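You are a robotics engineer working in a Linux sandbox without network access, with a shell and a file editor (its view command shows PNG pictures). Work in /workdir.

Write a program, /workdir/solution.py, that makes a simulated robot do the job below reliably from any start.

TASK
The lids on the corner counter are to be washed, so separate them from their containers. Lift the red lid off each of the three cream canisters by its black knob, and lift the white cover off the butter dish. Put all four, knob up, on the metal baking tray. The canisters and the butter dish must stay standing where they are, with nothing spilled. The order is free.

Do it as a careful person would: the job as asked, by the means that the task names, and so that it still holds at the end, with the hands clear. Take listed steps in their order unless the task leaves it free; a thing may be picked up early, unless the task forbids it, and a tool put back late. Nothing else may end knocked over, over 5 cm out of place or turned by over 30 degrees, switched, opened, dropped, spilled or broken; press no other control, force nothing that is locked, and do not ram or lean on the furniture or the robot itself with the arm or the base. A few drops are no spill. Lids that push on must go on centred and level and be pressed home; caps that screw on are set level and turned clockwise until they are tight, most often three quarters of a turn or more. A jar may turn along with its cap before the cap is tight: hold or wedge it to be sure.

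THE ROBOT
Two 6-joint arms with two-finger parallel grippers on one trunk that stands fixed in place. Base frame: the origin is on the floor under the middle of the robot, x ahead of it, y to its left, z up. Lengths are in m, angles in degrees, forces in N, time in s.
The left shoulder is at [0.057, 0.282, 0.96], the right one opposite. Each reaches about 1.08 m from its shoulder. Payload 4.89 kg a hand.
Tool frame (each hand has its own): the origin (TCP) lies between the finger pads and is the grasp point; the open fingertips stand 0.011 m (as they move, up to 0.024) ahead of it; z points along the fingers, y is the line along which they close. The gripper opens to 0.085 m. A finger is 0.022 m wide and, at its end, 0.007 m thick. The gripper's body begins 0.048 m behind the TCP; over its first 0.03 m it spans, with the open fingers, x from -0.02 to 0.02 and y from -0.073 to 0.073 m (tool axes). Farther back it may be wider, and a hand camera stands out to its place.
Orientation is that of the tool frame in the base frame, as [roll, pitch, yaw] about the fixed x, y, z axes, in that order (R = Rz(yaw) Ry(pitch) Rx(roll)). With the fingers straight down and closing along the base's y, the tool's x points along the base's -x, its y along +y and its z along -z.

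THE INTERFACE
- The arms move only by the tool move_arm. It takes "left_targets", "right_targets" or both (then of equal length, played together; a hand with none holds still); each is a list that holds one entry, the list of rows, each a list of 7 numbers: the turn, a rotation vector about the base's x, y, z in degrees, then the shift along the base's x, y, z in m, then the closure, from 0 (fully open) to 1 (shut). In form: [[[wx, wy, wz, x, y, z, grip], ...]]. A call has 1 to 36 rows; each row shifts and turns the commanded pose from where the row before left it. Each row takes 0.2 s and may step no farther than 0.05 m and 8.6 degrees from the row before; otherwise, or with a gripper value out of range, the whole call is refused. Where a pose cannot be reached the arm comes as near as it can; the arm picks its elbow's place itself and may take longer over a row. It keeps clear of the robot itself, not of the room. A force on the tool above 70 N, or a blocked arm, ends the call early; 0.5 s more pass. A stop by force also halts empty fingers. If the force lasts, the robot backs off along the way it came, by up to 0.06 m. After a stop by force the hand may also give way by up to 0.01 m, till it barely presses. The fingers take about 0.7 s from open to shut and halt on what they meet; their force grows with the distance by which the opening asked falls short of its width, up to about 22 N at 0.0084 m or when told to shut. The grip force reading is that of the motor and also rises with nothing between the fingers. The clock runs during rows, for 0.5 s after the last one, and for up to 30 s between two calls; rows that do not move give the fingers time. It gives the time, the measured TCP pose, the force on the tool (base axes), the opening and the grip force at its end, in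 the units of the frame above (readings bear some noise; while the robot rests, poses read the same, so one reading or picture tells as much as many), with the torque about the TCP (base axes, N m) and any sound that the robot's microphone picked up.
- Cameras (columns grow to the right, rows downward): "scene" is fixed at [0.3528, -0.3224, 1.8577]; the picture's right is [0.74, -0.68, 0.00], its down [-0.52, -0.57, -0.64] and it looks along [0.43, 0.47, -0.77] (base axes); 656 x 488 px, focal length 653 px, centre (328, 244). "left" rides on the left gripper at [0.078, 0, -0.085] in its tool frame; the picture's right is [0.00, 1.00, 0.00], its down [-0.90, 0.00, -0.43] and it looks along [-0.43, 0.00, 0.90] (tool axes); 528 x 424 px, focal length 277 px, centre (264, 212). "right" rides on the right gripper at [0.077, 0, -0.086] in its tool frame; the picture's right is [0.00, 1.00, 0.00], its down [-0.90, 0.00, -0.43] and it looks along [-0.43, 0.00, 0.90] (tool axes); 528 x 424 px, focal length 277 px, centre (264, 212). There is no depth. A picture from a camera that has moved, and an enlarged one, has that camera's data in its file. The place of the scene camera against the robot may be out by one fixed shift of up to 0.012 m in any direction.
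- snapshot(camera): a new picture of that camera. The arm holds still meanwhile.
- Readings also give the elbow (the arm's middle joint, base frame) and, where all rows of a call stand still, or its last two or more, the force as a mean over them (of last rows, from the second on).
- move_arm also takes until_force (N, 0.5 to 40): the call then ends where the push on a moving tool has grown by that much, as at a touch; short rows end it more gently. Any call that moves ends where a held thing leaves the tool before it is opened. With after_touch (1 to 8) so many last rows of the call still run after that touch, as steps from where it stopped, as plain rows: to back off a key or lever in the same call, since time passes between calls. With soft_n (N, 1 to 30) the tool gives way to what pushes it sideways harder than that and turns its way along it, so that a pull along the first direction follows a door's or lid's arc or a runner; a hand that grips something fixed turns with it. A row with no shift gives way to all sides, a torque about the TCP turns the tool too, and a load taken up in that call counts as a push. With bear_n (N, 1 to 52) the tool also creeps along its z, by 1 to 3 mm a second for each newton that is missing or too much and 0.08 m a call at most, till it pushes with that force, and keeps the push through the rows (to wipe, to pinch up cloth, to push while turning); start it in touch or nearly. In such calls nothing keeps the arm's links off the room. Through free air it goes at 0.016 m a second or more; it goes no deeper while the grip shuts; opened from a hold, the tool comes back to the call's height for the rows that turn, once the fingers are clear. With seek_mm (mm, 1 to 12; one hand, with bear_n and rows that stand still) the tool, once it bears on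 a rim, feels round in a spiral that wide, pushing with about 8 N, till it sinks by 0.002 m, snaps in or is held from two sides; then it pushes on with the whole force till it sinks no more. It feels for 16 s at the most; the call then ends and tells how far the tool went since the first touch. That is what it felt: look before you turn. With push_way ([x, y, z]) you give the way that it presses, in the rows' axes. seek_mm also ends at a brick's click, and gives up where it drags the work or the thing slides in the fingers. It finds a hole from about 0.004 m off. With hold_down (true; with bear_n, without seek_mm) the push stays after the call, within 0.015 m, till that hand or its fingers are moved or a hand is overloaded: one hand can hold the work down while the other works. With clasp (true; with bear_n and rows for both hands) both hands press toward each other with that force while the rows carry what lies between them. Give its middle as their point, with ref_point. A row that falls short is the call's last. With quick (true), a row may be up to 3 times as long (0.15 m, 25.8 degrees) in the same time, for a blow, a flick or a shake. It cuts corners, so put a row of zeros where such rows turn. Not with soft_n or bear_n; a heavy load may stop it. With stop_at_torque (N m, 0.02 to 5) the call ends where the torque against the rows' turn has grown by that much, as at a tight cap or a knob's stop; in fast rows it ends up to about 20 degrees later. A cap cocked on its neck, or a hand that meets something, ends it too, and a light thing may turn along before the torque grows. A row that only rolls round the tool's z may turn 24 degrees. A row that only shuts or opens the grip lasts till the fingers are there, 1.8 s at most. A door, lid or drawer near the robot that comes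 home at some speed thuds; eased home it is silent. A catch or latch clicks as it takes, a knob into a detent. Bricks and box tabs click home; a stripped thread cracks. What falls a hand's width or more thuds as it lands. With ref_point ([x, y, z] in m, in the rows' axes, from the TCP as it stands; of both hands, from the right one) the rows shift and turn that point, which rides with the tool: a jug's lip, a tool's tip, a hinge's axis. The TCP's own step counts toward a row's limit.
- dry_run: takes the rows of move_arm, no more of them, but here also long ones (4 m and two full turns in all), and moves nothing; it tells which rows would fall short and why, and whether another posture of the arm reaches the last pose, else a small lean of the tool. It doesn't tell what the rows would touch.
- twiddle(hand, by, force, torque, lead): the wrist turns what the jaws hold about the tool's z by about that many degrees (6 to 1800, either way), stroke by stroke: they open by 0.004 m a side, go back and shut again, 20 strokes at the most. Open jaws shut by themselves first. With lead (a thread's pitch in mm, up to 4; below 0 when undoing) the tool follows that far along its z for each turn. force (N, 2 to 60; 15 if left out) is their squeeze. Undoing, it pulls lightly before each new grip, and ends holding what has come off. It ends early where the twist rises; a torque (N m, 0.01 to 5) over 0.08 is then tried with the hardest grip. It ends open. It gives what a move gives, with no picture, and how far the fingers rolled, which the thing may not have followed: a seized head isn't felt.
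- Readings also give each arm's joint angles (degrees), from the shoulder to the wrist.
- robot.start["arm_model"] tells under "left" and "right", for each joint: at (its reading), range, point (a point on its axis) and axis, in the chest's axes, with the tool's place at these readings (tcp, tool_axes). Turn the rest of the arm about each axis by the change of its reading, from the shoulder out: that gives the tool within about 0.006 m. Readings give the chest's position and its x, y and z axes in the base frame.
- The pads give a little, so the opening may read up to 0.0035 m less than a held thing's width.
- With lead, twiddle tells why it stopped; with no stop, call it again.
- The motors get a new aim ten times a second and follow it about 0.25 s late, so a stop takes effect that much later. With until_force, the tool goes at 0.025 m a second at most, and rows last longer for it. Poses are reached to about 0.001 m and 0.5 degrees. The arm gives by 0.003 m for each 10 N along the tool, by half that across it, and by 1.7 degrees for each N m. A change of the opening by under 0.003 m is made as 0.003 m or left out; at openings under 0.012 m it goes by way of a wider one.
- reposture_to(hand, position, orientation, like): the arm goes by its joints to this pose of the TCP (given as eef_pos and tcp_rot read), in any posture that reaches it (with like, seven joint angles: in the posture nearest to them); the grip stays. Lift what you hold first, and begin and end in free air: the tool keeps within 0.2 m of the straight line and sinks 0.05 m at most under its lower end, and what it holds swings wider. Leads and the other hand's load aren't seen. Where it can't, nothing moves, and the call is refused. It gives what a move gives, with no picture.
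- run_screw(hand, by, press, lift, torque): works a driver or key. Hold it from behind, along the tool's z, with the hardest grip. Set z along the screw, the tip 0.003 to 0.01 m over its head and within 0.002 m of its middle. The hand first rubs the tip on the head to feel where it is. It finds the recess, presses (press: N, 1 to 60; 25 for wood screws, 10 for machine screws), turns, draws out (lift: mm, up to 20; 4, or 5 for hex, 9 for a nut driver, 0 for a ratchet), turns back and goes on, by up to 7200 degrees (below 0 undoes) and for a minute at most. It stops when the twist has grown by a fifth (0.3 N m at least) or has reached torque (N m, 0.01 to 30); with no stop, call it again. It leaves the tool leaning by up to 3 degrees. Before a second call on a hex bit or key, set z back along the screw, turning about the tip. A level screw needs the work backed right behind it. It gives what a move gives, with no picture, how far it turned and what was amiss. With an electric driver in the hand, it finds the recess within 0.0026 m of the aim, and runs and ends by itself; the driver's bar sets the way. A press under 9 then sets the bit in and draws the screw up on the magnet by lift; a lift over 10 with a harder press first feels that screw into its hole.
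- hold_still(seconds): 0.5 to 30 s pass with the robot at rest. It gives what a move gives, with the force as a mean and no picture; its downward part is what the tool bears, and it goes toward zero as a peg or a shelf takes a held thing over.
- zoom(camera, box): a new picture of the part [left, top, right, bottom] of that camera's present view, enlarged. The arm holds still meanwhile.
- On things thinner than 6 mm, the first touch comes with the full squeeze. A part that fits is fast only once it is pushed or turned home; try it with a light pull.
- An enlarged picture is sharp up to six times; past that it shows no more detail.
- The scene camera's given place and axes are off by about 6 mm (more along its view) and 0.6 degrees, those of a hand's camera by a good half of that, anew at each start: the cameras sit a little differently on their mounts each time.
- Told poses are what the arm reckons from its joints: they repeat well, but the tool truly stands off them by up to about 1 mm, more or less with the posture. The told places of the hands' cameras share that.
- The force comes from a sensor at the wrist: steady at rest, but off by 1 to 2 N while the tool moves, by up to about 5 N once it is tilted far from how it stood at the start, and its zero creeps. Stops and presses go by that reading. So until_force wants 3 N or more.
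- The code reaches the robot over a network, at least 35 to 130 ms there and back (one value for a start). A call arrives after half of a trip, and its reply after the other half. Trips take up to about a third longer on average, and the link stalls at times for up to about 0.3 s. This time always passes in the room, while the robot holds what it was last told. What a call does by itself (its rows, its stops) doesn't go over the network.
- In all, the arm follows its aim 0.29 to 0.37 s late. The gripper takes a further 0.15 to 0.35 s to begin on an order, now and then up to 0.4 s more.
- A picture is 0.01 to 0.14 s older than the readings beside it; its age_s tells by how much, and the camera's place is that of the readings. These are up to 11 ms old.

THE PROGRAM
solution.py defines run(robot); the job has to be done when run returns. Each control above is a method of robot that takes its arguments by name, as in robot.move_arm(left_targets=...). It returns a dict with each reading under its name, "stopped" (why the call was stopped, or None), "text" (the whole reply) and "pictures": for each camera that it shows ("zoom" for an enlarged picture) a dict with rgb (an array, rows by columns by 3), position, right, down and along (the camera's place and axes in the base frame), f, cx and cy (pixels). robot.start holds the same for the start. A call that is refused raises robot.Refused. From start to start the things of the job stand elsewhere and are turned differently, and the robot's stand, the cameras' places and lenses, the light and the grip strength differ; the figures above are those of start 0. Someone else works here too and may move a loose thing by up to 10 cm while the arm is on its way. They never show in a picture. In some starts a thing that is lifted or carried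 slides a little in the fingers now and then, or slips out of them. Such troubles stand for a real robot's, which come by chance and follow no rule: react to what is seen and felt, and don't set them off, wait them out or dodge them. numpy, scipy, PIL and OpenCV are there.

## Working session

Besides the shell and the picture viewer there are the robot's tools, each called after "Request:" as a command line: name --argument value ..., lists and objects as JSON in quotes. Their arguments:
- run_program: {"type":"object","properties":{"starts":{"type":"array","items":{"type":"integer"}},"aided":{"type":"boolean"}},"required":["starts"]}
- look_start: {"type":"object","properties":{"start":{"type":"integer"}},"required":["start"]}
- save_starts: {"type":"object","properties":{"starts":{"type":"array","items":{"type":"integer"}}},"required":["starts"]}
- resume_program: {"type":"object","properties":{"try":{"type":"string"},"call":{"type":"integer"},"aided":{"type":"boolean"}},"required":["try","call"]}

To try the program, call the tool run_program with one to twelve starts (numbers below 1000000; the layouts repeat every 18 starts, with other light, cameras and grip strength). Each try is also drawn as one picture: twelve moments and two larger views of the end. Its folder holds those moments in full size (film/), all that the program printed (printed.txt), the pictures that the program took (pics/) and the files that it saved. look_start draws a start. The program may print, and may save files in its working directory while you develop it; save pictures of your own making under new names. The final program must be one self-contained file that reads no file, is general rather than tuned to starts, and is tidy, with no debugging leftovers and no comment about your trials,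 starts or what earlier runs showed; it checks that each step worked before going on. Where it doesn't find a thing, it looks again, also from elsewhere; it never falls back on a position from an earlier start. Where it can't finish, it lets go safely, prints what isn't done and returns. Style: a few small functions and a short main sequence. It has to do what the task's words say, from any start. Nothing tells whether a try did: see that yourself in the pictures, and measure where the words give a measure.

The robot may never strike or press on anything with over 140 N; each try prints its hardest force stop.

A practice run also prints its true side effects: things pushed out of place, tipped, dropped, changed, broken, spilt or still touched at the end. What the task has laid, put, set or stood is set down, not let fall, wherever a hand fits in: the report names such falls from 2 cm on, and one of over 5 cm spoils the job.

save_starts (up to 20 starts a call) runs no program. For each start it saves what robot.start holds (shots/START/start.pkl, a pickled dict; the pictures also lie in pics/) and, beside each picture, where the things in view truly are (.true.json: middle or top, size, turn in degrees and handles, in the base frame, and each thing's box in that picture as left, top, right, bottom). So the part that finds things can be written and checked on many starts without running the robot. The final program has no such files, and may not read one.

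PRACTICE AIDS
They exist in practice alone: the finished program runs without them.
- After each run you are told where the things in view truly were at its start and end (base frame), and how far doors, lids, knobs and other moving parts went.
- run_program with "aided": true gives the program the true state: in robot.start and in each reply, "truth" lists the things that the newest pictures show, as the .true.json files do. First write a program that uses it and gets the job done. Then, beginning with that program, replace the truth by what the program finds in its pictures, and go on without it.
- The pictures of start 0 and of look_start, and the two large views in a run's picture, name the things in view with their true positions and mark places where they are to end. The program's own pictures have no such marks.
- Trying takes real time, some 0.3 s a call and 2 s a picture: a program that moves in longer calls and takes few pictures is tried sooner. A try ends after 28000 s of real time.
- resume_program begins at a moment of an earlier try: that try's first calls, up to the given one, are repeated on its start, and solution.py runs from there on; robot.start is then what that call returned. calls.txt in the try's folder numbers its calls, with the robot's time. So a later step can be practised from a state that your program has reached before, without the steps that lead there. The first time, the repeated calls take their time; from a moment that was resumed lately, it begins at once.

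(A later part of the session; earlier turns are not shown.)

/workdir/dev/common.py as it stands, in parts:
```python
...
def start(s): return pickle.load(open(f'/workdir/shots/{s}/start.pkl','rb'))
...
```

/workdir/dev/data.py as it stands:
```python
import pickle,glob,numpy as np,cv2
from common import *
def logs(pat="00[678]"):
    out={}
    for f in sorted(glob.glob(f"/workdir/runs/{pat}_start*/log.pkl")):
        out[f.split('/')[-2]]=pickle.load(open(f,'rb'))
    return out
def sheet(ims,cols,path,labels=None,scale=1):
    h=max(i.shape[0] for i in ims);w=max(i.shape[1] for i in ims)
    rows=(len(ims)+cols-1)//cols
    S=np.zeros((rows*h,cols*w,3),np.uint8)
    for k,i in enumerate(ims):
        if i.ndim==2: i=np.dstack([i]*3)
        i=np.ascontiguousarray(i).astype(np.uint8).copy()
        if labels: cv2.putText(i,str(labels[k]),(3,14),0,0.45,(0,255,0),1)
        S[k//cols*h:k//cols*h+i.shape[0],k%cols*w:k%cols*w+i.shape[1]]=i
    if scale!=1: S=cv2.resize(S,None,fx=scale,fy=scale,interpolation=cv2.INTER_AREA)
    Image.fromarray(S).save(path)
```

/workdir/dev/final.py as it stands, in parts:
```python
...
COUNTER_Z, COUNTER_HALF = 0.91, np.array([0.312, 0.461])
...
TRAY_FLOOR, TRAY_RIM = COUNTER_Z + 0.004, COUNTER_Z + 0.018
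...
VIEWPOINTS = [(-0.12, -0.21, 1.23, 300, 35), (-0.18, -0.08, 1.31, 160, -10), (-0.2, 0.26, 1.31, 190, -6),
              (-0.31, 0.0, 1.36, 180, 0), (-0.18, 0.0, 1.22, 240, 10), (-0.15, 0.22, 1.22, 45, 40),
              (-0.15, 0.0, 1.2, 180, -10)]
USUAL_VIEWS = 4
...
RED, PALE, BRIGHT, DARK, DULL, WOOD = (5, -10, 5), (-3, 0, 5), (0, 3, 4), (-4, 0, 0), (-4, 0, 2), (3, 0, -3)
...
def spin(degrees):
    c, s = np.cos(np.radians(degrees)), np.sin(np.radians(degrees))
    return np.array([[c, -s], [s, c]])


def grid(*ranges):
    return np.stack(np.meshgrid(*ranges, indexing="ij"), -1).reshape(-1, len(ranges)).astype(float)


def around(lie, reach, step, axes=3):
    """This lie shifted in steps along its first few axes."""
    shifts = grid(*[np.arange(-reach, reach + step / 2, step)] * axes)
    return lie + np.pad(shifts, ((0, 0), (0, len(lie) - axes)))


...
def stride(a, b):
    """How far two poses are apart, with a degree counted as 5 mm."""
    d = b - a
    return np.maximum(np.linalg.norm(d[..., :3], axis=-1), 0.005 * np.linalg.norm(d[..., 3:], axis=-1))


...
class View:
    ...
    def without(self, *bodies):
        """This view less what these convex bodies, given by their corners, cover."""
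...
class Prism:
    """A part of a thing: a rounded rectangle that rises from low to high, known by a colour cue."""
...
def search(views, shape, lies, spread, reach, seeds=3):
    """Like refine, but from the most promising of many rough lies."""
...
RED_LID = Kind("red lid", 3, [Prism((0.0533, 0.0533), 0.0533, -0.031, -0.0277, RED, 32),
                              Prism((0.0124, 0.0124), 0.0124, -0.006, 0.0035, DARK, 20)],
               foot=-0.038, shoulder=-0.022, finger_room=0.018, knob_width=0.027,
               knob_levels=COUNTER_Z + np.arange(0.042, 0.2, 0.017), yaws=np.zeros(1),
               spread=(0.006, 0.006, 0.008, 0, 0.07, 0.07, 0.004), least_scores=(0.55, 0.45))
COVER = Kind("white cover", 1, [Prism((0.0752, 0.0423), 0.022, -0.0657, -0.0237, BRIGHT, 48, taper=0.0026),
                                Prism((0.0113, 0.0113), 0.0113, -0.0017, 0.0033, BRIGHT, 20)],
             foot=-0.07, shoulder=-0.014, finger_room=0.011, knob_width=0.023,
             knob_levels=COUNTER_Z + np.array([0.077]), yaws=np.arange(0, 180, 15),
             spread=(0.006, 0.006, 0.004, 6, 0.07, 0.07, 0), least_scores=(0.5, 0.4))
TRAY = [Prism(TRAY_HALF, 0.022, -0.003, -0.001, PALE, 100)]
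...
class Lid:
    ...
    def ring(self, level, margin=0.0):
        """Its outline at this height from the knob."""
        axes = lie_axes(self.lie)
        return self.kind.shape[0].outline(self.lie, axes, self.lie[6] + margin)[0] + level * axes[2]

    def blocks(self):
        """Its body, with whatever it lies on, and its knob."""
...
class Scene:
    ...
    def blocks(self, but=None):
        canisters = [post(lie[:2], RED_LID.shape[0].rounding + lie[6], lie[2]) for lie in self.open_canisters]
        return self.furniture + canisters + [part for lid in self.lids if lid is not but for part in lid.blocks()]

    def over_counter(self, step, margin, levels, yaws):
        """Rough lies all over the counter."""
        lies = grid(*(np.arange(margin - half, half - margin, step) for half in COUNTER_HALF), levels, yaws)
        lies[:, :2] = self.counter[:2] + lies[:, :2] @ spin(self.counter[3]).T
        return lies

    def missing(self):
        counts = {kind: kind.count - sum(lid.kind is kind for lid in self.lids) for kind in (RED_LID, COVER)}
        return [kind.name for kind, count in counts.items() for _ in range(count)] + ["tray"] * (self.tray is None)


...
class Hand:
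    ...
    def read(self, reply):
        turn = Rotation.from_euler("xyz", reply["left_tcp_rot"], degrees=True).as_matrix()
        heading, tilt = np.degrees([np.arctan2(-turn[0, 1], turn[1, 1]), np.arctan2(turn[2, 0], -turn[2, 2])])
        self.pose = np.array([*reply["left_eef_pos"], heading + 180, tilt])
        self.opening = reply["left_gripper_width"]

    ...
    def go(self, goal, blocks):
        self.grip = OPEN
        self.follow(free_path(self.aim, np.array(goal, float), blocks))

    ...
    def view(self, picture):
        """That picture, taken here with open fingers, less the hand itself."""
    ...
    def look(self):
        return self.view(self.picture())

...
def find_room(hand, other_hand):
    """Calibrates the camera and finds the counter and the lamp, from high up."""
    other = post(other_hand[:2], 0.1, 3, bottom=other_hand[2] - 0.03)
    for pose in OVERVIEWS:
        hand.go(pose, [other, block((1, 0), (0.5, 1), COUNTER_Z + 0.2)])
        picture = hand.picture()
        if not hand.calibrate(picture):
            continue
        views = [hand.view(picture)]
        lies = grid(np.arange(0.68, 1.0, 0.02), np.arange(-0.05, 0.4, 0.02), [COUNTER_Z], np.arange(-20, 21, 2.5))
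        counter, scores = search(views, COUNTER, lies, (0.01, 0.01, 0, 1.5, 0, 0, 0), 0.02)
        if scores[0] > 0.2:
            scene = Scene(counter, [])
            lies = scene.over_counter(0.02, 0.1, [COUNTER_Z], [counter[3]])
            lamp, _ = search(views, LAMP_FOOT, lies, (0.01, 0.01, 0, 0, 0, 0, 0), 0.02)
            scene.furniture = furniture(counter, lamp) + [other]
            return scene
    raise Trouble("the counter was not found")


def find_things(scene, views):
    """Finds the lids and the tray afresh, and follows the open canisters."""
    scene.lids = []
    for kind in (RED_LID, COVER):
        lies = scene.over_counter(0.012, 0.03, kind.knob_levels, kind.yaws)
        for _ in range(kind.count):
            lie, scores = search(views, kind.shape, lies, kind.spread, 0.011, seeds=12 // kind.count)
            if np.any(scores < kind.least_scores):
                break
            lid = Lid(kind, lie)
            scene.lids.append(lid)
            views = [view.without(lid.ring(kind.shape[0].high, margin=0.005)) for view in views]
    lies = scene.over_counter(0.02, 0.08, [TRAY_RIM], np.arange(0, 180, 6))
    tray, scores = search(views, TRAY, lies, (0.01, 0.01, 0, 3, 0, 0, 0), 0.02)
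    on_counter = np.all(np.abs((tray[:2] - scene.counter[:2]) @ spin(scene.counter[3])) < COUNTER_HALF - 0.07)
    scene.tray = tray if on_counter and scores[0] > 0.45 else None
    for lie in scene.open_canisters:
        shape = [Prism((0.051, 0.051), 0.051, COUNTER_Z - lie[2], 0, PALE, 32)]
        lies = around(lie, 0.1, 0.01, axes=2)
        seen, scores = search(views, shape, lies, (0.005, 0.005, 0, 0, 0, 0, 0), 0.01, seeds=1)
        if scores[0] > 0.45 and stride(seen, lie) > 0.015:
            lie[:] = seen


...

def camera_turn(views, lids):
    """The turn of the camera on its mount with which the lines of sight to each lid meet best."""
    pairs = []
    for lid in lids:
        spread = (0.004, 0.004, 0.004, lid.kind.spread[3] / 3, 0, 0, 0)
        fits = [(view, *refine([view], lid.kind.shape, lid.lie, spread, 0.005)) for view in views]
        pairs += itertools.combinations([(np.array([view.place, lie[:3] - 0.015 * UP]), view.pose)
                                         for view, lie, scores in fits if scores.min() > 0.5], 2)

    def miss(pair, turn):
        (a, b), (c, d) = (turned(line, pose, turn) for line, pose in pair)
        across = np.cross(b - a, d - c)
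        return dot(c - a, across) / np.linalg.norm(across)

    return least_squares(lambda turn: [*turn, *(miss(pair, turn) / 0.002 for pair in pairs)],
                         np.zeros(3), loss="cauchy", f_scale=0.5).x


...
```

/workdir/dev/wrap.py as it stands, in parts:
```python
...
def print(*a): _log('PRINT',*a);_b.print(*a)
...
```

```bash
cd /workdir/dev && python - <<'EOF'
s=open('final.py').read()
def rep(a,b):
    global s
    assert s.count(a)==1,(s.count(a),a)
    s=s.replace(a,b)
rep('''    def over_counter(self, step, margin, levels, yaws):
        """Rough lies all over the counter."""
        lies = grid(*(np.arange(margin - half, half - margin, step) for half in COUNTER_HALF), levels, yaws)
        lies[:, :2] = self.counter[:2] + lies[:, :2] @ spin(self.counter[3]).T
        return lies
''','''    def from_counter(self, rows):
        """These rows, whose x and y are given from the counter's middle, in the base frame."""
        return np.concatenate([self.counter[:2] + rows[..., :2] @ spin(self.counter[3]).T, rows[..., 2:]], -1)

    def over_counter(self, step, margin, levels, yaws):
        """Rough lies all over the counter."""
        spans = (np.arange(margin - half, half - margin, step) for half in COUNTER_HALF)
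        return self.from_counter(grid(*spans, levels, yaws))
''')
a=s.index('def find_things(scene, views):');b=s.index('def camera_turn(')
s=s[:a]+'''def find_lids(scene, views):
    """Finds the lids afresh, and returns the views less them."""
    scene.lids = []
    for kind in (RED_LID, COVER):
        lies = scene.over_counter(0.012, 0.03, kind.knob_levels, kind.yaws)
        for _ in range(kind.count):
            lie, scores = search(views, kind.shape, lies, kind.spread, 0.011, seeds=12 // kind.count)
            if np.any(scores < kind.least_scores):
                break
            lid = Lid(kind, lie)
            scene.lids.append(lid)
            views = [view.without(lid.ring(kind.shape[0].high, margin=0.005)) for view in views]
    return views


def find_tray(scene, views):
    """Finds the tray by its edges against the counter; what shows beyond the counter's front would mislead."""
    beyond = scene.from_counter(grid([-COUNTER_HALF[0], -0.45], [-0.46, 0.46], [COUNTER_Z]))
    lies = scene.over_counter(0.02, 0.08, [TRAY_RIM], np.arange(0, 180, 6))
    tray, scores = search([view.without(beyond) for view in views], TRAY, lies, (0.01, 0.01, 0, 3, 0, 0, 0), 0.02)
    on_counter = np.all(np.abs((tray[:2] - scene.counter[:2]) @ spin(scene.counter[3])) < COUNTER_HALF - 0.07)
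    scene.tray = tray if on_counter and scores[0] > 0.42 else None


def find_things(scene, views):
    """Finds the lids and the tray, and follows the open canisters."""
    views = find_lids(scene, views)
    find_tray(scene, views)
    for lie in scene.open_canisters:
        shape = [Prism((0.051, 0.051), 0.051, COUNTER_Z - lie[2], 0, PALE, 32)]
        lies = around(lie, 0.1, 0.01, axes=2)
        seen, scores = search(views, shape, lies, (0.005, 0.005, 0, 0, 0, 0, 0), 0.01, seeds=1)
        if scores[0] > 0.45 and stride(seen, lie) > 0.015:
            lie[:] = seen


def survey(hand, scene):
    """Looks over the counter, from more places for as long as something is not found. Returns the views."""
    views = []
    for number, pose in enumerate(scene.from_counter(np.array(VIEWPOINTS)), 1):
        try:
            hand.go(pose + [0, 0, 0, scene.counter[3], 0], scene.blocks())
            views.append(hand.look())
        except Trouble as trouble:
            print(f"Left out a viewpoint: {trouble}")
        if views and number >= USUAL_VIEWS:
            find_things(scene, views)
            if not scene.missing():
                break
    return views


'''+s[b:]
open('final.py','w').write(s)
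EOF
awk 'length>120{print FILENAME": "FNR": "length}' final.py; python -m pyflakes final.py 2>&1 | head; sed -n '/^# Planning/,$p' final.py
```

```text
python3.13: No module named pyflakes
# Planning


def beyond_tray(tray, points):
    """How far the outermost of these points lies outside the tray's rim; below zero if all are inside."""
    return (np.abs((points[..., :2] - tray[:2]) @ spin(tray[3])) - TRAY_HALF).max()


def lies_on_tray(lid, tray, spot):
    """Whether it lies flat on the tray's floor, near its spot."""
    foot = lid.ring(lid.kind.foot)
    flat = abs(foot[:, 2].mean() - TRAY_FLOOR) < 0.014 and np.hypot(*lid.lie[4:6]) < 0.11
    return flat and beyond_tray(tray, foot) < -0.006 and np.linalg.norm(lid.lie[:2] - spot) < 0.025


def open_jobs(scene):
    """The lids still to be set down, as (spot's number, lid, spot); any that is on the tray comes first."""
    tray, plans = scene.tray, []
    if tray is None:
        raise Trouble("the tray was not found")
    for mirror, order in itertools.product(grid([1, -1], [1, -1]), itertools.permutations(range(3))):
        spots = tray[:2] + (SPOTS * mirror) @ spin(tray[3]).T
        numbers = [3 if lid.kind is COVER else order[index] for index, lid in enumerate(scene.lids)]
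        plans.append(sorted(zip(numbers, scene.lids, spots[numbers])))
    plan = min(plans, key=lambda jobs: sum(np.linalg.norm(lid.lie[:2] - spot) ** 0.5 for _, lid, spot in jobs))
    jobs = [(number, lid, spot) for number, lid, spot in plan
            if number not in scene.served_spots or not lies_on_tray(lid, tray, spot)]
    return sorted(jobs, key=lambda job: beyond_tray(tray, job[1].lie) > 0.04)


def roomiest_spot(scene, lid, spot):
    """The spot, moved a little where a neighbour or the tray's wall is too close."""
    level = Lid(lid.kind, np.array([0, 0, TRAY_FLOOR, scene.tray[3], 0, 0, lid.lie[6]]))
    nudges = grid(*[np.arange(-0.016, 0.017, 0.002)] * 2, [0])
    rings = level.ring(0) + [*spot, 0] + nudges[:, None]
    neighbours = [other.blocks()[0] for other in scene.lids if other is not lid]
    floor = block(scene.tray[:2], TRAY_HALF - TRAY_WALL, 2, scene.tray[3])
    gaps = np.minimum(distance_to(neighbours, rings), -distance_to([floor], rings)).min(1)
    return spot + nudges[(np.minimum(gaps, 0.01) - 0.3 * np.linalg.norm(nudges, axis=1)).argmax(), :2]


def plan_hold(scene, lid, spot, ways):
    """Of these headings and tilts, the roomiest: the hand's poses for taking the lid and for setting it down."""
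    kind, blocks, upward = lid.kind, scene.blocks(but=lid), lie_axes(lid.lie)[2]
    takes = np.pad(ways, ((0, 0), (3, 0)))
    x, y, z = np.moveaxis(tool_axes(takes), 1, 0)
    slant = np.arctan2(x @ upward, -z @ upward)
    depth = np.clip((kind.finger_room - 0.01 * np.abs(np.sin(slant))) / np.cos(slant), 0.007, 0.018)
    takes[:, :3] = lid.lie[:3] + 0.001 * x - (0.0235 - depth)[:, None] * z

    square = (scene.tray[3] - lid.lie[3]) % 180
    turns = square + np.arange(-360, 181, 180) if kind is COVER else np.arange(-180, 181, 20)
    puts = np.zeros((len(turns), len(ways), 5))
    puts[..., 3], puts[..., 4] = ways[:, 0] + turns[:, None], np.degrees(slant)
    foot = tool_axes(takes) @ (lid.lie[:3] + kind.foot * upward - takes[:, :3])[..., None]
    puts[..., :3] = [*spot, TRAY_FLOOR] - (foot * tool_axes(puts)).sum(-2)

    gaps = np.minimum(*(clearance(np.array([poses, backed_off(poses)]), blocks).min(0) for poses in (takes, puts)))
    bother = 1e-4 * np.abs(np.degrees(slant) - 20) + 0.03 * np.abs(y @ upward) + 2e-5 * np.abs(turns)[:, None]
    turn, way = np.unravel_index((np.minimum(gaps, AMPLE) - bother).argmax(), gaps.shape)
    if gaps[turn, way] < LEAST:
        raise Trouble(f"no room for the hand at the {kind.name}")
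    return takes[way], puts[turn, way]


def plan_carry(scene, lid, take, put):
    """The way from the lift to just above the tray."""
    foot = lid.ring(lid.kind.foot)
    lowest, highest = foot[:, 2].min(), foot[:, 2].max()
    lifted = shifted(take, max(highest + 0.024, CARRY_Z) * UP - lowest * UP)
    load = (foot - take[:3]) @ tool_axes(take).T
    above = shifted(put, (CARRY_Z - TRAY_FLOOR) * UP)
    return [lifted, *carry_path(lifted, above, scene.blocks(but=lid), load, scene.counter)]


# Doing


def look_closely(hand, lid, views):
    """Measures the lid again with one more view from here."""
    views.append(hand.look())
    kind = lid.kind
    lie, scores = refine(views, kind.shape, lid.lie, kind.spread, 0.007)
    if np.any(scores < kind.least_scores):
        lie, scores = search(views, kind.shape, around(lid.lie, 0.025, 0.005), kind.spread, 0.005, seeds=4)
    if np.any(scores < kind.least_scores):
        raise Trouble(f"the {kind.name} is not where it was seen")
    lid.lie = lie


def approach(hand, scene, lid, spot):
    """Brings the open hand to just short of the knob, aiming anew after each look."""
    take, put = plan_hold(scene, lid, spot, grid(np.arange(15, 346, 5), np.arange(0, 66, 5)))
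    hand.go(backed_off(take), scene.blocks())
    views = []
    for share in (0.55, 0.35):
        look_closely(hand, lid, views)
        take, put = plan_hold(scene, lid, spot, take[None, 3:])
        hand.grip = AJAR if len(views) > 1 else OPEN
        hand.follow([backed_off(take, share * STANDOFF)], step=0.02)
    return take, put


def grasp(hand, lid, take):
    hand.move([take], step=0.005, until_force=5)
    if stride(hand.pose, take) > 0.008:
        raise Trouble(f"the fingers met something short of the {lid.kind.name}'s knob")
    hand.set_grip(SHUT)
    if abs(hand.opening - lid.kind.knob_width) > 0.005:
        raise Trouble(f"the fingers did not close on the {lid.kind.name}'s knob")


def lower(hand, level):
    """Lowers the held lid until it rests; a touch well above the due level is tried once more."""
    for force in (3, 6):
        if hand.holds() and hand.pose[2] > level + 0.005:
            hand.move([shifted(hand.aim, (level - 0.012 - hand.aim[2]) * UP)], step=0.003, until_force=force)
    if not hand.holds():
        raise Trouble("the lid slipped out of the fingers")


def transfer(hand, scene, lid, spot):
    """Takes one lid to its spot. Whatever happens, the hand ends empty and drawn back."""
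    take, put = approach(hand, scene, lid, roomiest_spot(scene, lid, spot))
    try:
        foot = lid.lie[2] + lid.kind.foot
        if foot > COUNTER_Z + 0.06:
            scene.open_canisters.append(np.array([*lid.lie[:2], foot + 0.006, 0, 0, 0, lid.lie[6]]))
        path = plan_carry(scene, lid, take, put)
        grasp(hand, lid, take)
        try:
            hand.follow(path, step=0.03)
        finally:
            lower(hand, put[2])
    finally:
        hand.set_grip(AJAR)
        hand.move([backed_off(hand.aim)], step=0.02)


def clear_lids(hand, scene):
    """Looks, moves one lid, and looks again, until none is left. Returns what is not done."""
    setbacks = 0
    for remaining in range(ROUNDS, -1, -1):
        survey(hand, scene)
        jobs = open_jobs(scene)
        if not jobs or not remaining:
            break
        number, lid, spot = jobs[setbacks // 2 % len(jobs)]
        try:
            transfer(hand, scene, lid, spot)
            scene.served_spots.add(number)
            setbacks = 0
        except Trouble as trouble:
            print(f"Looking again: {trouble}")
            setbacks += 1
    return ([f"a {lid.kind.name} does not lie in its place on the tray" for _, lid, _ in jobs]
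            + [f"a {name} was not found knob up" for name in scene.missing()])


def run(robot):
    hand = Hand(robot)
    try:
        scene = find_room(hand, robot.start["right_eef_pos"])
        views = survey(hand, scene)
        hand.camera_turn = camera_turn(views, scene.lids)
        undone = clear_lids(hand, scene)
    except (Trouble, robot.Refused) as trouble:
        undone = [f"not all lids are known to be on the tray, as {trouble}"]
    print("Not done: " + "; ".join(undone) if undone else "All four lids lie on the tray, knob up.")
```

```bash
cd /workdir/dev && python - <<'EOF'
import ast,re
s=open('final.py').read();t=ast.parse(s)
names={n.name for n in ast.walk(t) if isinstance(n,(ast.FunctionDef,ast.ClassDef))}|{n.id for n in ast.walk(t) if isinstance(n,ast.Name) and isinstance(n.ctx,ast.Store)}
print('used once:',[n for n in names if len(re.findall(r'\b'+n+r'\b',s))<2])
print(sorted(((n.end_lineno-n.lineno+1,n.name) for n in ast.walk(t) if isinstance(n,ast.FunctionDef)),reverse=True)[:8])
EOF
python - <<'EOF'
s=open('/workdir/dev/final.py').read()
a='''        scene = find_room(hand, robot.start["right_eef_pos"])
        views = survey(hand, scene)
        hand.camera_turn = camera_turn(views, scene.lids)
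'''
assert a in s
s=s.replace('''    """Calibrates the camera and finds the counter and the lamp, from high up."""''','''    """Measures the camera's place and finds the counter and the lamp, from high up."""''')
open('/workdir/dev/final.py','w').write(s)
EOF
cp final.py ../solution.py; wc -l ../solution.py; grep -n "open(\|pickle\|truth\|start [0-9]" ../solution.py
```

```text
used once: ['run']
[(22, 'plan_hold'), (22, 'arm_links'), (18, 'find_room'), (18, 'clear_lids'), (18, 'best_path'), (17, 'match'), (16, 'transfer'), (16, 'move')]
750 ../solution.py
```

Request:
run_program --starts '[200,201,216,217,219,221,234,238,245,251,253,263]'

```text
start 200: the program ran to its end; ended at 247 s after 95 calls; force stops 0; side effects: none; picture: runs/015_start200/film.png
truly, at the start (base frame, m): corn lid middle [0.68, 0.5, 1.056], turned 90.0 degrees; baking tray middle [0.675, 0.22, 0.919], turned -90.0 degrees; butter dish lid middle [0.941, -0.1, 0.954], turned -86.0 degrees; coffee lid middle [0.63, -0.05, 1.046], turned 90.0 degrees; popcorn lid middle [0.7, -0.18, 1.026], turned 90.0 degrees; corn canister middle [0.68, 0.5, 0.975], turned -90.0 degrees; desk lamp middle [0.924, 0.255, 1.091], turned -90.0 degrees; coffee canister middle [0.63, -0.05, 0.97], turned -90.0 degrees; left fridge door middle [0.413, -0.504, 1.27], turned to 0.0 degrees (shut 0.0, open 110.0); desk lamp switch middle [0.865, 0.21, 0.948], turned to -0.0 degrees (shut 0.0, open 50.0)
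truly, at the end (base frame, m): corn lid middle [0.718, 0.327, 0.936], turned 94.0 degrees; baking tray middle [0.675, 0.22, 0.919], turned -90.0 degrees; butter dish lid middle [0.733, 0.143, 0.951], turned -91.0 degrees; coffee lid middle [0.625, 0.112, 0.936], turned 90.0 degrees; popcorn lid middle [0.622, 0.24, 0.936], turned 90.0 degrees; coffee canister middle [0.63, -0.05, 0.97], turned -90.0 degrees; left fridge door middle [0.413, -0.504, 1.27], turned to 0.0 degrees (shut 0.0, open 110.0)
truly, parts that move: left fridge door turns from 0 (shut) to 110 (open) degrees: 0 at the start, 0 to 0 on the way, 0 at the end; desk lamp switch turns from 0 (shut) to 50 (open) degrees: -0 at the start, -0 to -0 on the way, -0 at the end; corner right drawer slides from 0 (shut) to 345 (open) mm: 0 at the start, 0 to 0 on the way, 0 at the end; corner left drawer slides from 0 (shut) to 345 (open) mm: 0 at the start, 0 to 0 on the way, 0 at the end
All four lids lie on the tray, knob up.

start 201: the program ran to its end; ended at 257 s after 94 calls; force stops 0; side effects: none; picture: runs/015_start201/film.png
truly, at the start (base frame, m): corn lid middle [0.68, 0.45, 1.056], turned 90.0 degrees; baking tray middle [0.675, 0.17, 0.919], turned -90.0 degrees; butter dish lid middle [0.941, -0.15, 0.954], turned -86.0 degrees; coffee lid middle [0.63, -0.1, 1.046], turned 90.0 degrees; popcorn lid middle [0.7, -0.23, 1.026], turned 90.0 degrees; left fridge door middle [0.413, -0.554, 1.27], turned to 0.0 degrees (shut 0.0, open 110.0); coffee canister middle [0.63, -0.1, 0.97], turned -90.0 degrees
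truly, at the end (base frame, m): corn lid middle [0.72, 0.273, 0.936], turned 90.0 degrees; baking tray middle [0.675, 0.17, 0.919], turned -90.0 degrees; butter dish lid middle [0.736, 0.094, 0.951], turned -91.0 degrees; coffee lid middle [0.625, 0.063, 0.936], turned 91.0 degrees; popcorn lid middle [0.624, 0.19, 0.936], turned 90.0 degrees; left fridge door middle [0.413, -0.554, 1.27], turned to 0.0 degrees (shut 0.0, open 110.0); coffee canister middle [0.63, -0.1, 0.97], turned -90.0 degrees
truly, parts that move: left fridge door turns from 0 (shut) to 110 (open) degrees: 0 at the start, 0 to 0 on the way, 0 at the end; desk lamp switch turns from 0 (shut) to 50 (open) degrees: -0 at the start, -0 to -0 on the way, -0 at the end; corner right drawer slides from 0 (shut) to 345 (open) mm: 0 at the start, 0 to 0 on the way, 0 at the end; corner left drawer slides from 0 (shut) to 345 (open) mm: 0 at the start, 0 to 0 on the way, 0 at the end
All four lids lie on the tray, knob up.

start 216: the program ran to its end; ended at 246 s after 94 calls; force stops 0; side effects: none; picture: runs/015_start216/film.png
truly, at the start (base frame, m): corn lid middle [0.68, 0.5, 1.056], turned 90.0 degrees; baking tray middle [0.625, 0.231, 0.919], turned -91.0 degrees; butter dish lid middle [0.941, -0.1, 0.954], turned -86.0 degrees; coffee lid middle [0.63, -0.05, 1.046], turned 90.0 degrees; popcorn lid middle [0.7, -0.18, 1.026], turned 90.0 degrees; coffee canister middle [0.63, -0.05, 0.97], turned -90.0 degrees; left fridge door middle [0.413, -0.504, 1.27], turned to 0.0 degrees (shut 0.0, open 110.0); popcorn canister middle [0.7, -0.18, 0.96], turned -90.0 degrees
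truly, at the end (base frame, m): corn lid middle [0.673, 0.336, 0.936], turned 90.0 degrees; baking tray middle [0.625, 0.231, 0.919], turned -91.0 degrees; butter dish lid middle [0.686, 0.154, 0.951], turned -91.0 degrees; coffee lid middle [0.577, 0.122, 0.936], turned 93.0 degrees; popcorn lid middle [0.575, 0.253, 0.936], turned 91.0 degrees; coffee canister middle [0.63, -0.05, 0.97], turned -90.0 degrees; left fridge door middle [0.413, -0.504, 1.27], turned to 0.0 degrees (shut 0.0, open 110.0); popcorn canister middle [0.7, -0.18, 0.96], turned -90.0 degrees
truly, parts that move: left fridge door turns from 0 (shut) to 110 (open) degrees: 0 at the start, 0 to 0 on the way, 0 at the end; desk lamp switch turns from 0 (shut) to 50 (open) degrees: -0 at the start, -0 to -0 on the way, -0 at the end; corner right drawer slides from 0 (shut) to 345 (open) mm: 0 at the start, 0 to 0 on the way, 0 at the end; corner left drawer slides from 0 (shut) to 345 (open) mm: 0 at the start, 0 to 0 on the way, 0 at the end
All four lids lie on the tray, knob up.

start 217: the program ran to its end; ended at 250 s after 94 calls; force stops 0; side effects: none; picture: runs/015_start217/film.png
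truly, at the start (base frame, m): corn lid middle [0.68, 0.45, 1.056], turned 90.0 degrees; baking tray middle [0.675, 0.17, 0.919], turned -90.0 degrees; butter dish lid middle [0.941, -0.15, 0.954], turned -86.0 degrees; coffee lid middle [0.63, -0.1, 1.046], turned 90.0 degrees; popcorn lid middle [0.7, -0.23, 1.026], turned 90.0 degrees; coffee canister middle [0.63, -0.1, 0.97], turned -90.0 degrees; left fridge door middle [0.413, -0.554, 1.27], turned to 0.0 degrees (shut 0.0, open 110.0)
truly, at the end (base frame, m): corn lid middle [0.721, 0.276, 0.936], turned 90.0 degrees; baking tray middle [0.675, 0.17, 0.919], turned -90.0 degrees; butter dish lid middle [0.735, 0.093, 0.951], turned -91.0 degrees; coffee lid middle [0.627, 0.062, 0.936], turned 91.0 degrees; popcorn lid middle [0.624, 0.189, 0.936], turned 90.0 degrees; coffee canister middle [0.63, -0.1, 0.97], turned -90.0 degrees; left fridge door middle [0.413, -0.554, 1.27], turned to 0.0 degrees (shut 0.0, open 110.0)
truly, parts that move: left fridge door turns from 0 (shut) to 110 (open) degrees: 0 at the start, 0 to 0 on the way, 0 at the end; desk lamp switch turns from 0 (shut) to 50 (open) degrees: -0 at the start, -0 to -0 on the way, -0 at the end; corner right drawer slides from 0 (shut) to 345 (open) mm: 0 at the start, 0 to 0 on the way, 0 at the end; corner left drawer slides from 0 (shut) to 345 (open) mm: 0 at the start, 0 to 0 on the way, 0 at the end
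All four lids lie on the tray, knob up.

start 219: the program ran to its end; ended at 246 s after 94 calls; force stops 0; side effects: none; picture: runs/015_start219/film.png
truly, at the start (base frame, m): corn lid middle [0.68, 0.45, 1.056], turned 90.0 degrees; baking tray middle [0.675, 0.17, 0.919], turned -90.0 degrees; butter dish lid middle [0.941, -0.15, 0.954], turned -86.0 degrees; coffee lid middle [0.63, -0.1, 1.046], turned 90.0 degrees; popcorn lid middle [0.7, -0.23, 1.026], turned 90.0 degrees; left fridge door middle [0.413, -0.554, 1.27], turned to 0.0 degrees (shut 0.0, open 110.0); coffee canister middle [0.63, -0.1, 0.97], turned -90.0 degrees
truly, at the end (base frame, m): corn lid middle [0.718, 0.275, 0.936], turned 90.0 degrees; baking tray middle [0.675, 0.17, 0.919], turned -90.0 degrees; butter dish lid middle [0.734, 0.093, 0.951], turned -91.0 degrees; coffee lid middle [0.624, 0.059, 0.936], turned 90.0 degrees; popcorn lid middle [0.623, 0.188, 0.936], turned 90.0 degrees; left fridge door middle [0.413, -0.554, 1.27], turned to 0.0 degrees (shut 0.0, open 110.0); coffee canister middle [0.63, -0.1, 0.97], turned -90.0 degrees
truly, parts that move: left fridge door turns from 0 (shut) to 110 (open) degrees: 0 at the start, 0 to 0 on the way, 0 at the end; desk lamp switch turns from 0 (shut) to 50 (open) degrees: -0 at the start, -0 to -0 on the way, -0 at the end; corner right drawer slides from 0 (shut) to 345 (open) mm: 0 at the start, 0 to 0 on the way, 0 at the end; corner left drawer slides from 0 (shut) to 345 (open) mm: 0 at the start, 0 to 0 on the way, 0 at the end
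All four lids lie on the tray, knob up.

start 221: the program ran to its end; ended at 250 s after 95 calls; force stops 0; side effects: none; picture: runs/015_start221/film.png
truly, at the start (base frame, m): corn lid middle [0.68, 0.45, 1.056], turned 90.0 degrees; baking tray middle [0.675, 0.17, 0.919], turned -90.0 degrees; butter dish lid middle [0.941, -0.15, 0.954], turned -86.0 degrees; coffee lid middle [0.63, -0.1, 1.046], turned 90.0 degrees; popcorn lid middle [0.7, -0.23, 1.026], turned 90.0 degrees; coffee canister middle [0.63, -0.1, 0.97], turned -90.0 degrees; left fridge door middle [0.413, -0.554, 1.27], turned to 0.0 degrees (shut 0.0, open 110.0); popcorn canister middle [0.7, -0.23, 0.96], turned -90.0 degrees
truly, at the end (base frame, m): corn lid middle [0.719, 0.276, 0.936], turned 90.0 degrees; baking tray middle [0.675, 0.17, 0.919], turned -90.0 degrees; butter dish lid middle [0.734, 0.093, 0.951], turned -91.0 degrees; coffee lid middle [0.626, 0.061, 0.936], turned 88.0 degrees; popcorn lid middle [0.623, 0.19, 0.936], turned 90.0 degrees; coffee canister middle [0.631, -0.1, 0.97], turned -90.0 degrees; left fridge door middle [0.413, -0.554, 1.27], turned to 0.0 degrees (shut 0.0, open 110.0); popcorn canister middle [0.7, -0.23, 0.96], turned -90.0 degrees
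truly, parts that move: left fridge door turns from 0 (shut) to 110 (open) degrees: 0 at the start, 0 to 0 on the way, 0 at the end; desk lamp switch turns from 0 (shut) to 50 (open) degrees: -0 at the start, -0 to -0 on the way, -0 at the end; corner right drawer slides from 0 (shut) to 345 (open) mm: 0 at the start, 0 to 0 on the way, 0 at the end; corner left drawer slides from 0 (shut) to 345 (open) mm: 0 at the start, 0 to 0 on the way, 0 at the end
All four lids lie on the tray, knob up.

start 234: the program ran to its end; ended at 249 s after 94 calls; force stops 0; side effects: none; picture: runs/015_start234/film.png
truly, at the start (base frame, m): corn lid middle [0.68, 0.5, 1.056], turned 90.0 degrees; baking tray middle [0.625, 0.231, 0.919], turned -91.0 degrees; butter dish lid middle [0.941, -0.1, 0.954], turned -86.0 degrees; coffee lid middle [0.63, -0.05, 1.046], turned 90.0 degrees; popcorn lid middle [0.7, -0.18, 1.026], turned 90.0 degrees; coffee canister middle [0.63, -0.05, 0.97], turned -90.0 degrees; popcorn canister middle [0.7, -0.18, 0.96], turned -90.0 degrees; left fridge door middle [0.413, -0.504, 1.27], turned to 0.0 degrees (shut 0.0, open 110.0)
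truly, at the end (base frame, m): corn lid middle [0.67, 0.336, 0.936], turned 90.0 degrees; baking tray middle [0.625, 0.231, 0.919], turned -91.0 degrees; butter dish lid middle [0.684, 0.153, 0.951], turned -91.0 degrees; coffee lid middle [0.573, 0.123, 0.936], turned 92.0 degrees; popcorn lid middle [0.571, 0.25, 0.936], turned 89.0 degrees; coffee canister middle [0.63, -0.05, 0.97], turned -90.0 degrees; popcorn canister middle [0.699, -0.18, 0.96], turned -90.0 degrees; left fridge door middle [0.413, -0.504, 1.27], turned to 0.0 degrees (shut 0.0, open 110.0)
truly, parts that move: left fridge door turns from 0 (shut) to 110 (open) degrees: 0 at the start, 0 to 0 on the way, 0 at the end; desk lamp switch turns from 0 (shut) to 50 (open) degrees: -0 at the start, -0 to -0 on the way, -0 at the end; corner right drawer slides from 0 (shut) to 345 (open) mm: 0 at the start, 0 to 0 on the way, 0 at the end; corner left drawer slides from 0 (shut) to 345 (open) mm: 0 at the start, 0 to 0 on the way, 0 at the end
All four lids lie on the tray, knob up.

start 238: the program ran to its end; ended at 237 s after 94 calls; force stops 0; side effects: none; picture: runs/015_start238/film.png
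truly, at the start (base frame, m): corn lid middle [0.68, 0.5, 1.056], turned 90.0 degrees; baking tray middle [0.675, 0.22, 0.919], turned -90.0 degrees; butter dish lid middle [0.941, -0.1, 0.954], turned -86.0 degrees; coffee lid middle [0.63, -0.05, 1.046], turned 90.0 degrees; popcorn lid middle [0.7, -0.18, 1.026], turned 90.0 degrees; left fridge door middle [0.413, -0.504, 1.27], turned to 0.0 degrees (shut 0.0, open 110.0); coffee canister middle [0.63, -0.05, 0.97], turned -90.0 degrees; corn canister middle [0.68, 0.5, 0.975], turned -90.0 degrees
truly, at the end (base frame, m): corn lid middle [0.719, 0.323, 0.936], turned 90.0 degrees; baking tray middle [0.675, 0.22, 0.919], turned -90.0 degrees; butter dish lid middle [0.735, 0.143, 0.951], turned -91.0 degrees; coffee lid middle [0.624, 0.112, 0.936], turned 90.0 degrees; popcorn lid middle [0.623, 0.24, 0.936], turned 90.0 degrees; left fridge door middle [0.413, -0.504, 1.27], turned to 0.0 degrees (shut 0.0, open 110.0); coffee canister middle [0.63, -0.05, 0.97], turned -90.0 degrees
truly, parts that move: left fridge door turns from 0 (shut) to 110 (open) degrees: 0 at the start, 0 to 0 on the way, 0 at the end; desk lamp switch turns from 0 (shut) to 50 (open) degrees: -0 at the start, -0 to -0 on the way, -0 at the end; corner right drawer slides from 0 (shut) to 345 (open) mm: 0 at the start, 0 to 0 on the way, 0 at the end; corner left drawer slides from 0 (shut) to 345 (open) mm: 0 at the start, 0 to 0 on the way, 0 at the end
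All four lids lie on the tray, knob up.

start 245: the program ran to its end; ended at 244 s after 94 calls; force stops 0; side effects: none; picture: runs/015_start245/film.png
truly, at the start (base frame, m): corn lid middle [0.68, 0.5, 1.056], turned 90.0 degrees; baking tray middle [0.675, 0.22, 0.919], turned -90.0 degrees; butter dish lid middle [0.941, -0.1, 0.954], turned -86.0 degrees; coffee lid middle [0.63, -0.05, 1.046], turned 90.0 degrees; popcorn lid middle [0.7, -0.18, 1.026], turned 90.0 degrees; corn canister middle [0.68, 0.5, 0.975], turned -90.0 degrees; desk lamp middle [0.925, 0.255, 1.091], turned -90.0 degrees; coffee canister middle [0.63, -0.05, 0.97], turned -90.0 degrees; left fridge door middle [0.413, -0.504, 1.27], turned to 0.0 degrees (shut 0.0, open 110.0); desk lamp switch middle [0.865, 0.21, 0.948], turned to -0.0 degrees (shut 0.0, open 50.0)
truly, at the end (base frame, m): corn lid middle [0.719, 0.324, 0.936], turned 90.0 degrees; baking tray middle [0.675, 0.22, 0.919], turned -90.0 degrees; butter dish lid middle [0.734, 0.143, 0.951], turned -91.0 degrees; coffee lid middle [0.625, 0.112, 0.936], turned 90.0 degrees; popcorn lid middle [0.621, 0.24, 0.936], turned 90.0 degrees; coffee canister middle [0.63, -0.05, 0.97], turned -90.0 degrees; left fridge door middle [0.413, -0.504, 1.27], turned to 0.0 degrees (shut 0.0, open 110.0)
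truly, parts that move: left fridge door turns from 0 (shut) to 110 (open) degrees: 0 at the start, 0 to 0 on the way, 0 at the end; desk lamp switch turns from 0 (shut) to 50 (open) degrees: -0 at the start, -0 to -0 on the way, -0 at the end; corner right drawer slides from 0 (shut) to 345 (open) mm: 0 at the start, 0 to 0 on the way, 0 at the end; corner left drawer slides from 0 (shut) to 345 (open) mm: 0 at the start, 0 to 0 on the way, 0 at the end
All four lids lie on the tray, knob up.

start 251: the program ran to its end; ended at 245 s after 95 calls; force stops 0; side effects: none; picture: runs/015_start251/film.png
truly, at the start (base frame, m): corn lid middle [0.68, 0.5, 1.056], turned 90.0 degrees; baking tray middle [0.675, 0.22, 0.919], turned -90.0 degrees; butter dish lid middle [0.941, -0.1, 0.954], turned -86.0 degrees; coffee lid middle [0.63, -0.05, 1.046], turned 90.0 degrees; popcorn lid middle [0.7, -0.18, 1.026], turned 90.0 degrees; corn canister middle [0.68, 0.5, 0.975], turned -90.0 degrees; coffee canister middle [0.63, -0.05, 0.97], turned -90.0 degrees; left fridge door middle [0.413, -0.504, 1.27], turned to 0.0 degrees (shut 0.0, open 110.0); desk lamp middle [0.924, 0.255, 1.091], turned -90.0 degrees
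truly, at the end (base frame, m): corn lid middle [0.724, 0.334, 0.936], turned 91.0 degrees; baking tray middle [0.675, 0.22, 0.919], turned -90.0 degrees; butter dish lid middle [0.733, 0.144, 0.951], turned -91.0 degrees; coffee lid middle [0.624, 0.112, 0.936], turned 89.0 degrees; popcorn lid middle [0.622, 0.24, 0.936], turned 89.0 degrees; coffee canister middle [0.63, -0.05, 0.97], turned -90.0 degrees; left fridge door middle [0.413, -0.504, 1.27], turned to 0.0 degrees (shut 0.0, open 110.0)
truly, parts that move: left fridge door turns from 0 (shut) to 110 (open) degrees: 0 at the start, 0 to 0 on the way, 0 at the end; desk lamp switch turns from 0 (shut) to 50 (open) degrees: -0 at the start, -0 to -0 on the way, -0 at the end; corner right drawer slides from 0 (shut) to 345 (open) mm: 0 at the start, 0 to 0 on the way, 0 at the end; corner left drawer slides from 0 (shut) to 345 (open) mm: 0 at the start, 0 to 0 on the way, 0 at the end
All four lids lie on the tray, knob up.

start 253: the program ran to its end; ended at 245 s after 94 calls; force stops 0; side effects: none; picture: runs/015_start253/film.png
truly, at the start (base frame, m): corn lid middle [0.68, 0.45, 1.056], turned 90.0 degrees; baking tray middle [0.675, 0.17, 0.919], turned -90.0 degrees; butter dish lid middle [0.941, -0.15, 0.954], turned -86.0 degrees; coffee lid middle [0.63, -0.1, 1.046], turned 90.0 degrees; popcorn lid middle [0.7, -0.23, 1.026], turned 90.0 degrees; coffee canister middle [0.63, -0.1, 0.97], turned -90.0 degrees; left fridge door middle [0.413, -0.554, 1.27], turned to 0.0 degrees (shut 0.0, open 110.0); popcorn canister middle [0.7, -0.23, 0.96], turned -90.0 degrees
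truly, at the end (base frame, m): corn lid middle [0.718, 0.272, 0.936], turned 90.0 degrees; baking tray middle [0.675, 0.17, 0.919], turned -90.0 degrees; butter dish lid middle [0.735, 0.093, 0.951], turned -90.0 degrees; coffee lid middle [0.625, 0.064, 0.936], turned 90.0 degrees; popcorn lid middle [0.622, 0.191, 0.936], turned 90.0 degrees; coffee canister middle [0.631, -0.099, 0.97], turned -90.0 degrees; left fridge door middle [0.413, -0.554, 1.27], turned to 0.0 degrees (shut 0.0, open 110.0); popcorn canister middle [0.7, -0.23, 0.96], turned -90.0 degrees
truly, parts that move: left fridge door turns from 0 (shut) to 110 (open) degrees: 0 at the start, 0 to 0 on the way, 0 at the end; desk lamp switch turns from 0 (shut) to 50 (open) degrees: -0 at the start, -0 to -0 on the way, -0 at the end; corner right drawer slides from 0 (shut) to 345 (open) mm: 0 at the start, 0 to 0 on the way, 0 at the end; corner left drawer slides from 0 (shut) to 345 (open) mm: 0 at the start, 0 to 0 on the way, 0 at the end
All four lids lie on the tray, knob up.

start 263: the program ran to its end; ended at 239 s after 95 calls; force stops 0; side effects: none; picture: runs/015_start263/film.png
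truly, at the start (base frame, m): corn lid middle [0.68, 0.5, 1.056], turned 90.0 degrees; baking tray middle [0.675, 0.22, 0.919], turned -90.0 degrees; butter dish lid middle [0.941, -0.1, 0.954], turned -86.0 degrees; coffee lid middle [0.63, -0.05, 1.046], turned 90.0 degrees; popcorn lid middle [0.7, -0.18, 1.026], turned 90.0 degrees; corn canister middle [0.68, 0.5, 0.975], turned -90.0 degrees; coffee canister middle [0.63, -0.05, 0.97], turned -90.0 degrees; desk lamp middle [0.925, 0.255, 1.091], turned -90.0 degrees; old green bottle middle [0.901, 0.53, 0.985], turned -90.0 degrees; left fridge door middle [0.413, -0.504, 1.27], turned to 0.0 degrees (shut 0.0, open 110.0); corner left drawer middle [0.711, 0.409, 0.773], slid to 0.0 (shut 0.0, open 0.345); popcorn canister middle [0.7, -0.18, 0.96], turned -90.0 degrees
truly, at the end (base frame, m): corn lid middle [0.719, 0.324, 0.936], turned 91.0 degrees; baking tray middle [0.675, 0.22, 0.919], turned -90.0 degrees; butter dish lid middle [0.732, 0.145, 0.951], turned -90.0 degrees; coffee lid middle [0.624, 0.109, 0.936], turned 89.0 degrees; popcorn lid middle [0.622, 0.24, 0.936], turned 88.0 degrees; coffee canister middle [0.631, -0.05, 0.97], turned -90.0 degrees; left fridge door middle [0.413, -0.504, 1.27], turned to 0.0 degrees (shut 0.0, open 110.0); popcorn canister middle [0.7, -0.18, 0.96], turned -90.0 degrees
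truly, parts that move: left fridge door turns from 0 (shut) to 110 (open) degrees: 0 at the start, 0 to 0 on the way, 0 at the end; corner left drawer slides from 0 (shut) to 345 (open) mm: 0 at the start, 0 to 0 on the way, 0 at the end; desk lamp switch turns from 0 (shut) to 50 (open) degrees: -0 at the start, -0 to -0 on the way, -0 at the end; corner right drawer slides from 0 (shut) to 345 (open) mm: 0 at the start, 0 to 0 on the way, 0 at the end
All four lids lie on the tray, knob up.
```

```bash
cd /workdir/dev && cat > ends.py <<'EOF'
from data import *
import sys
ims=[];lab=[]
for d in sorted(glob.glob(f'/workdir/runs/{sys.argv[1]}_start*')):
    f=sorted(glob.glob(d+'/pics/*_left.png'))[-1];ims.append(np.array(Image.open(f).convert('RGB'))[70:330,20:508]);lab.append(d.split('start')[1])
sheet(ims,3,'/tmp/a.png',lab,scale=.8)
EOF
python ends.py 015
```

```text
(no output)
```

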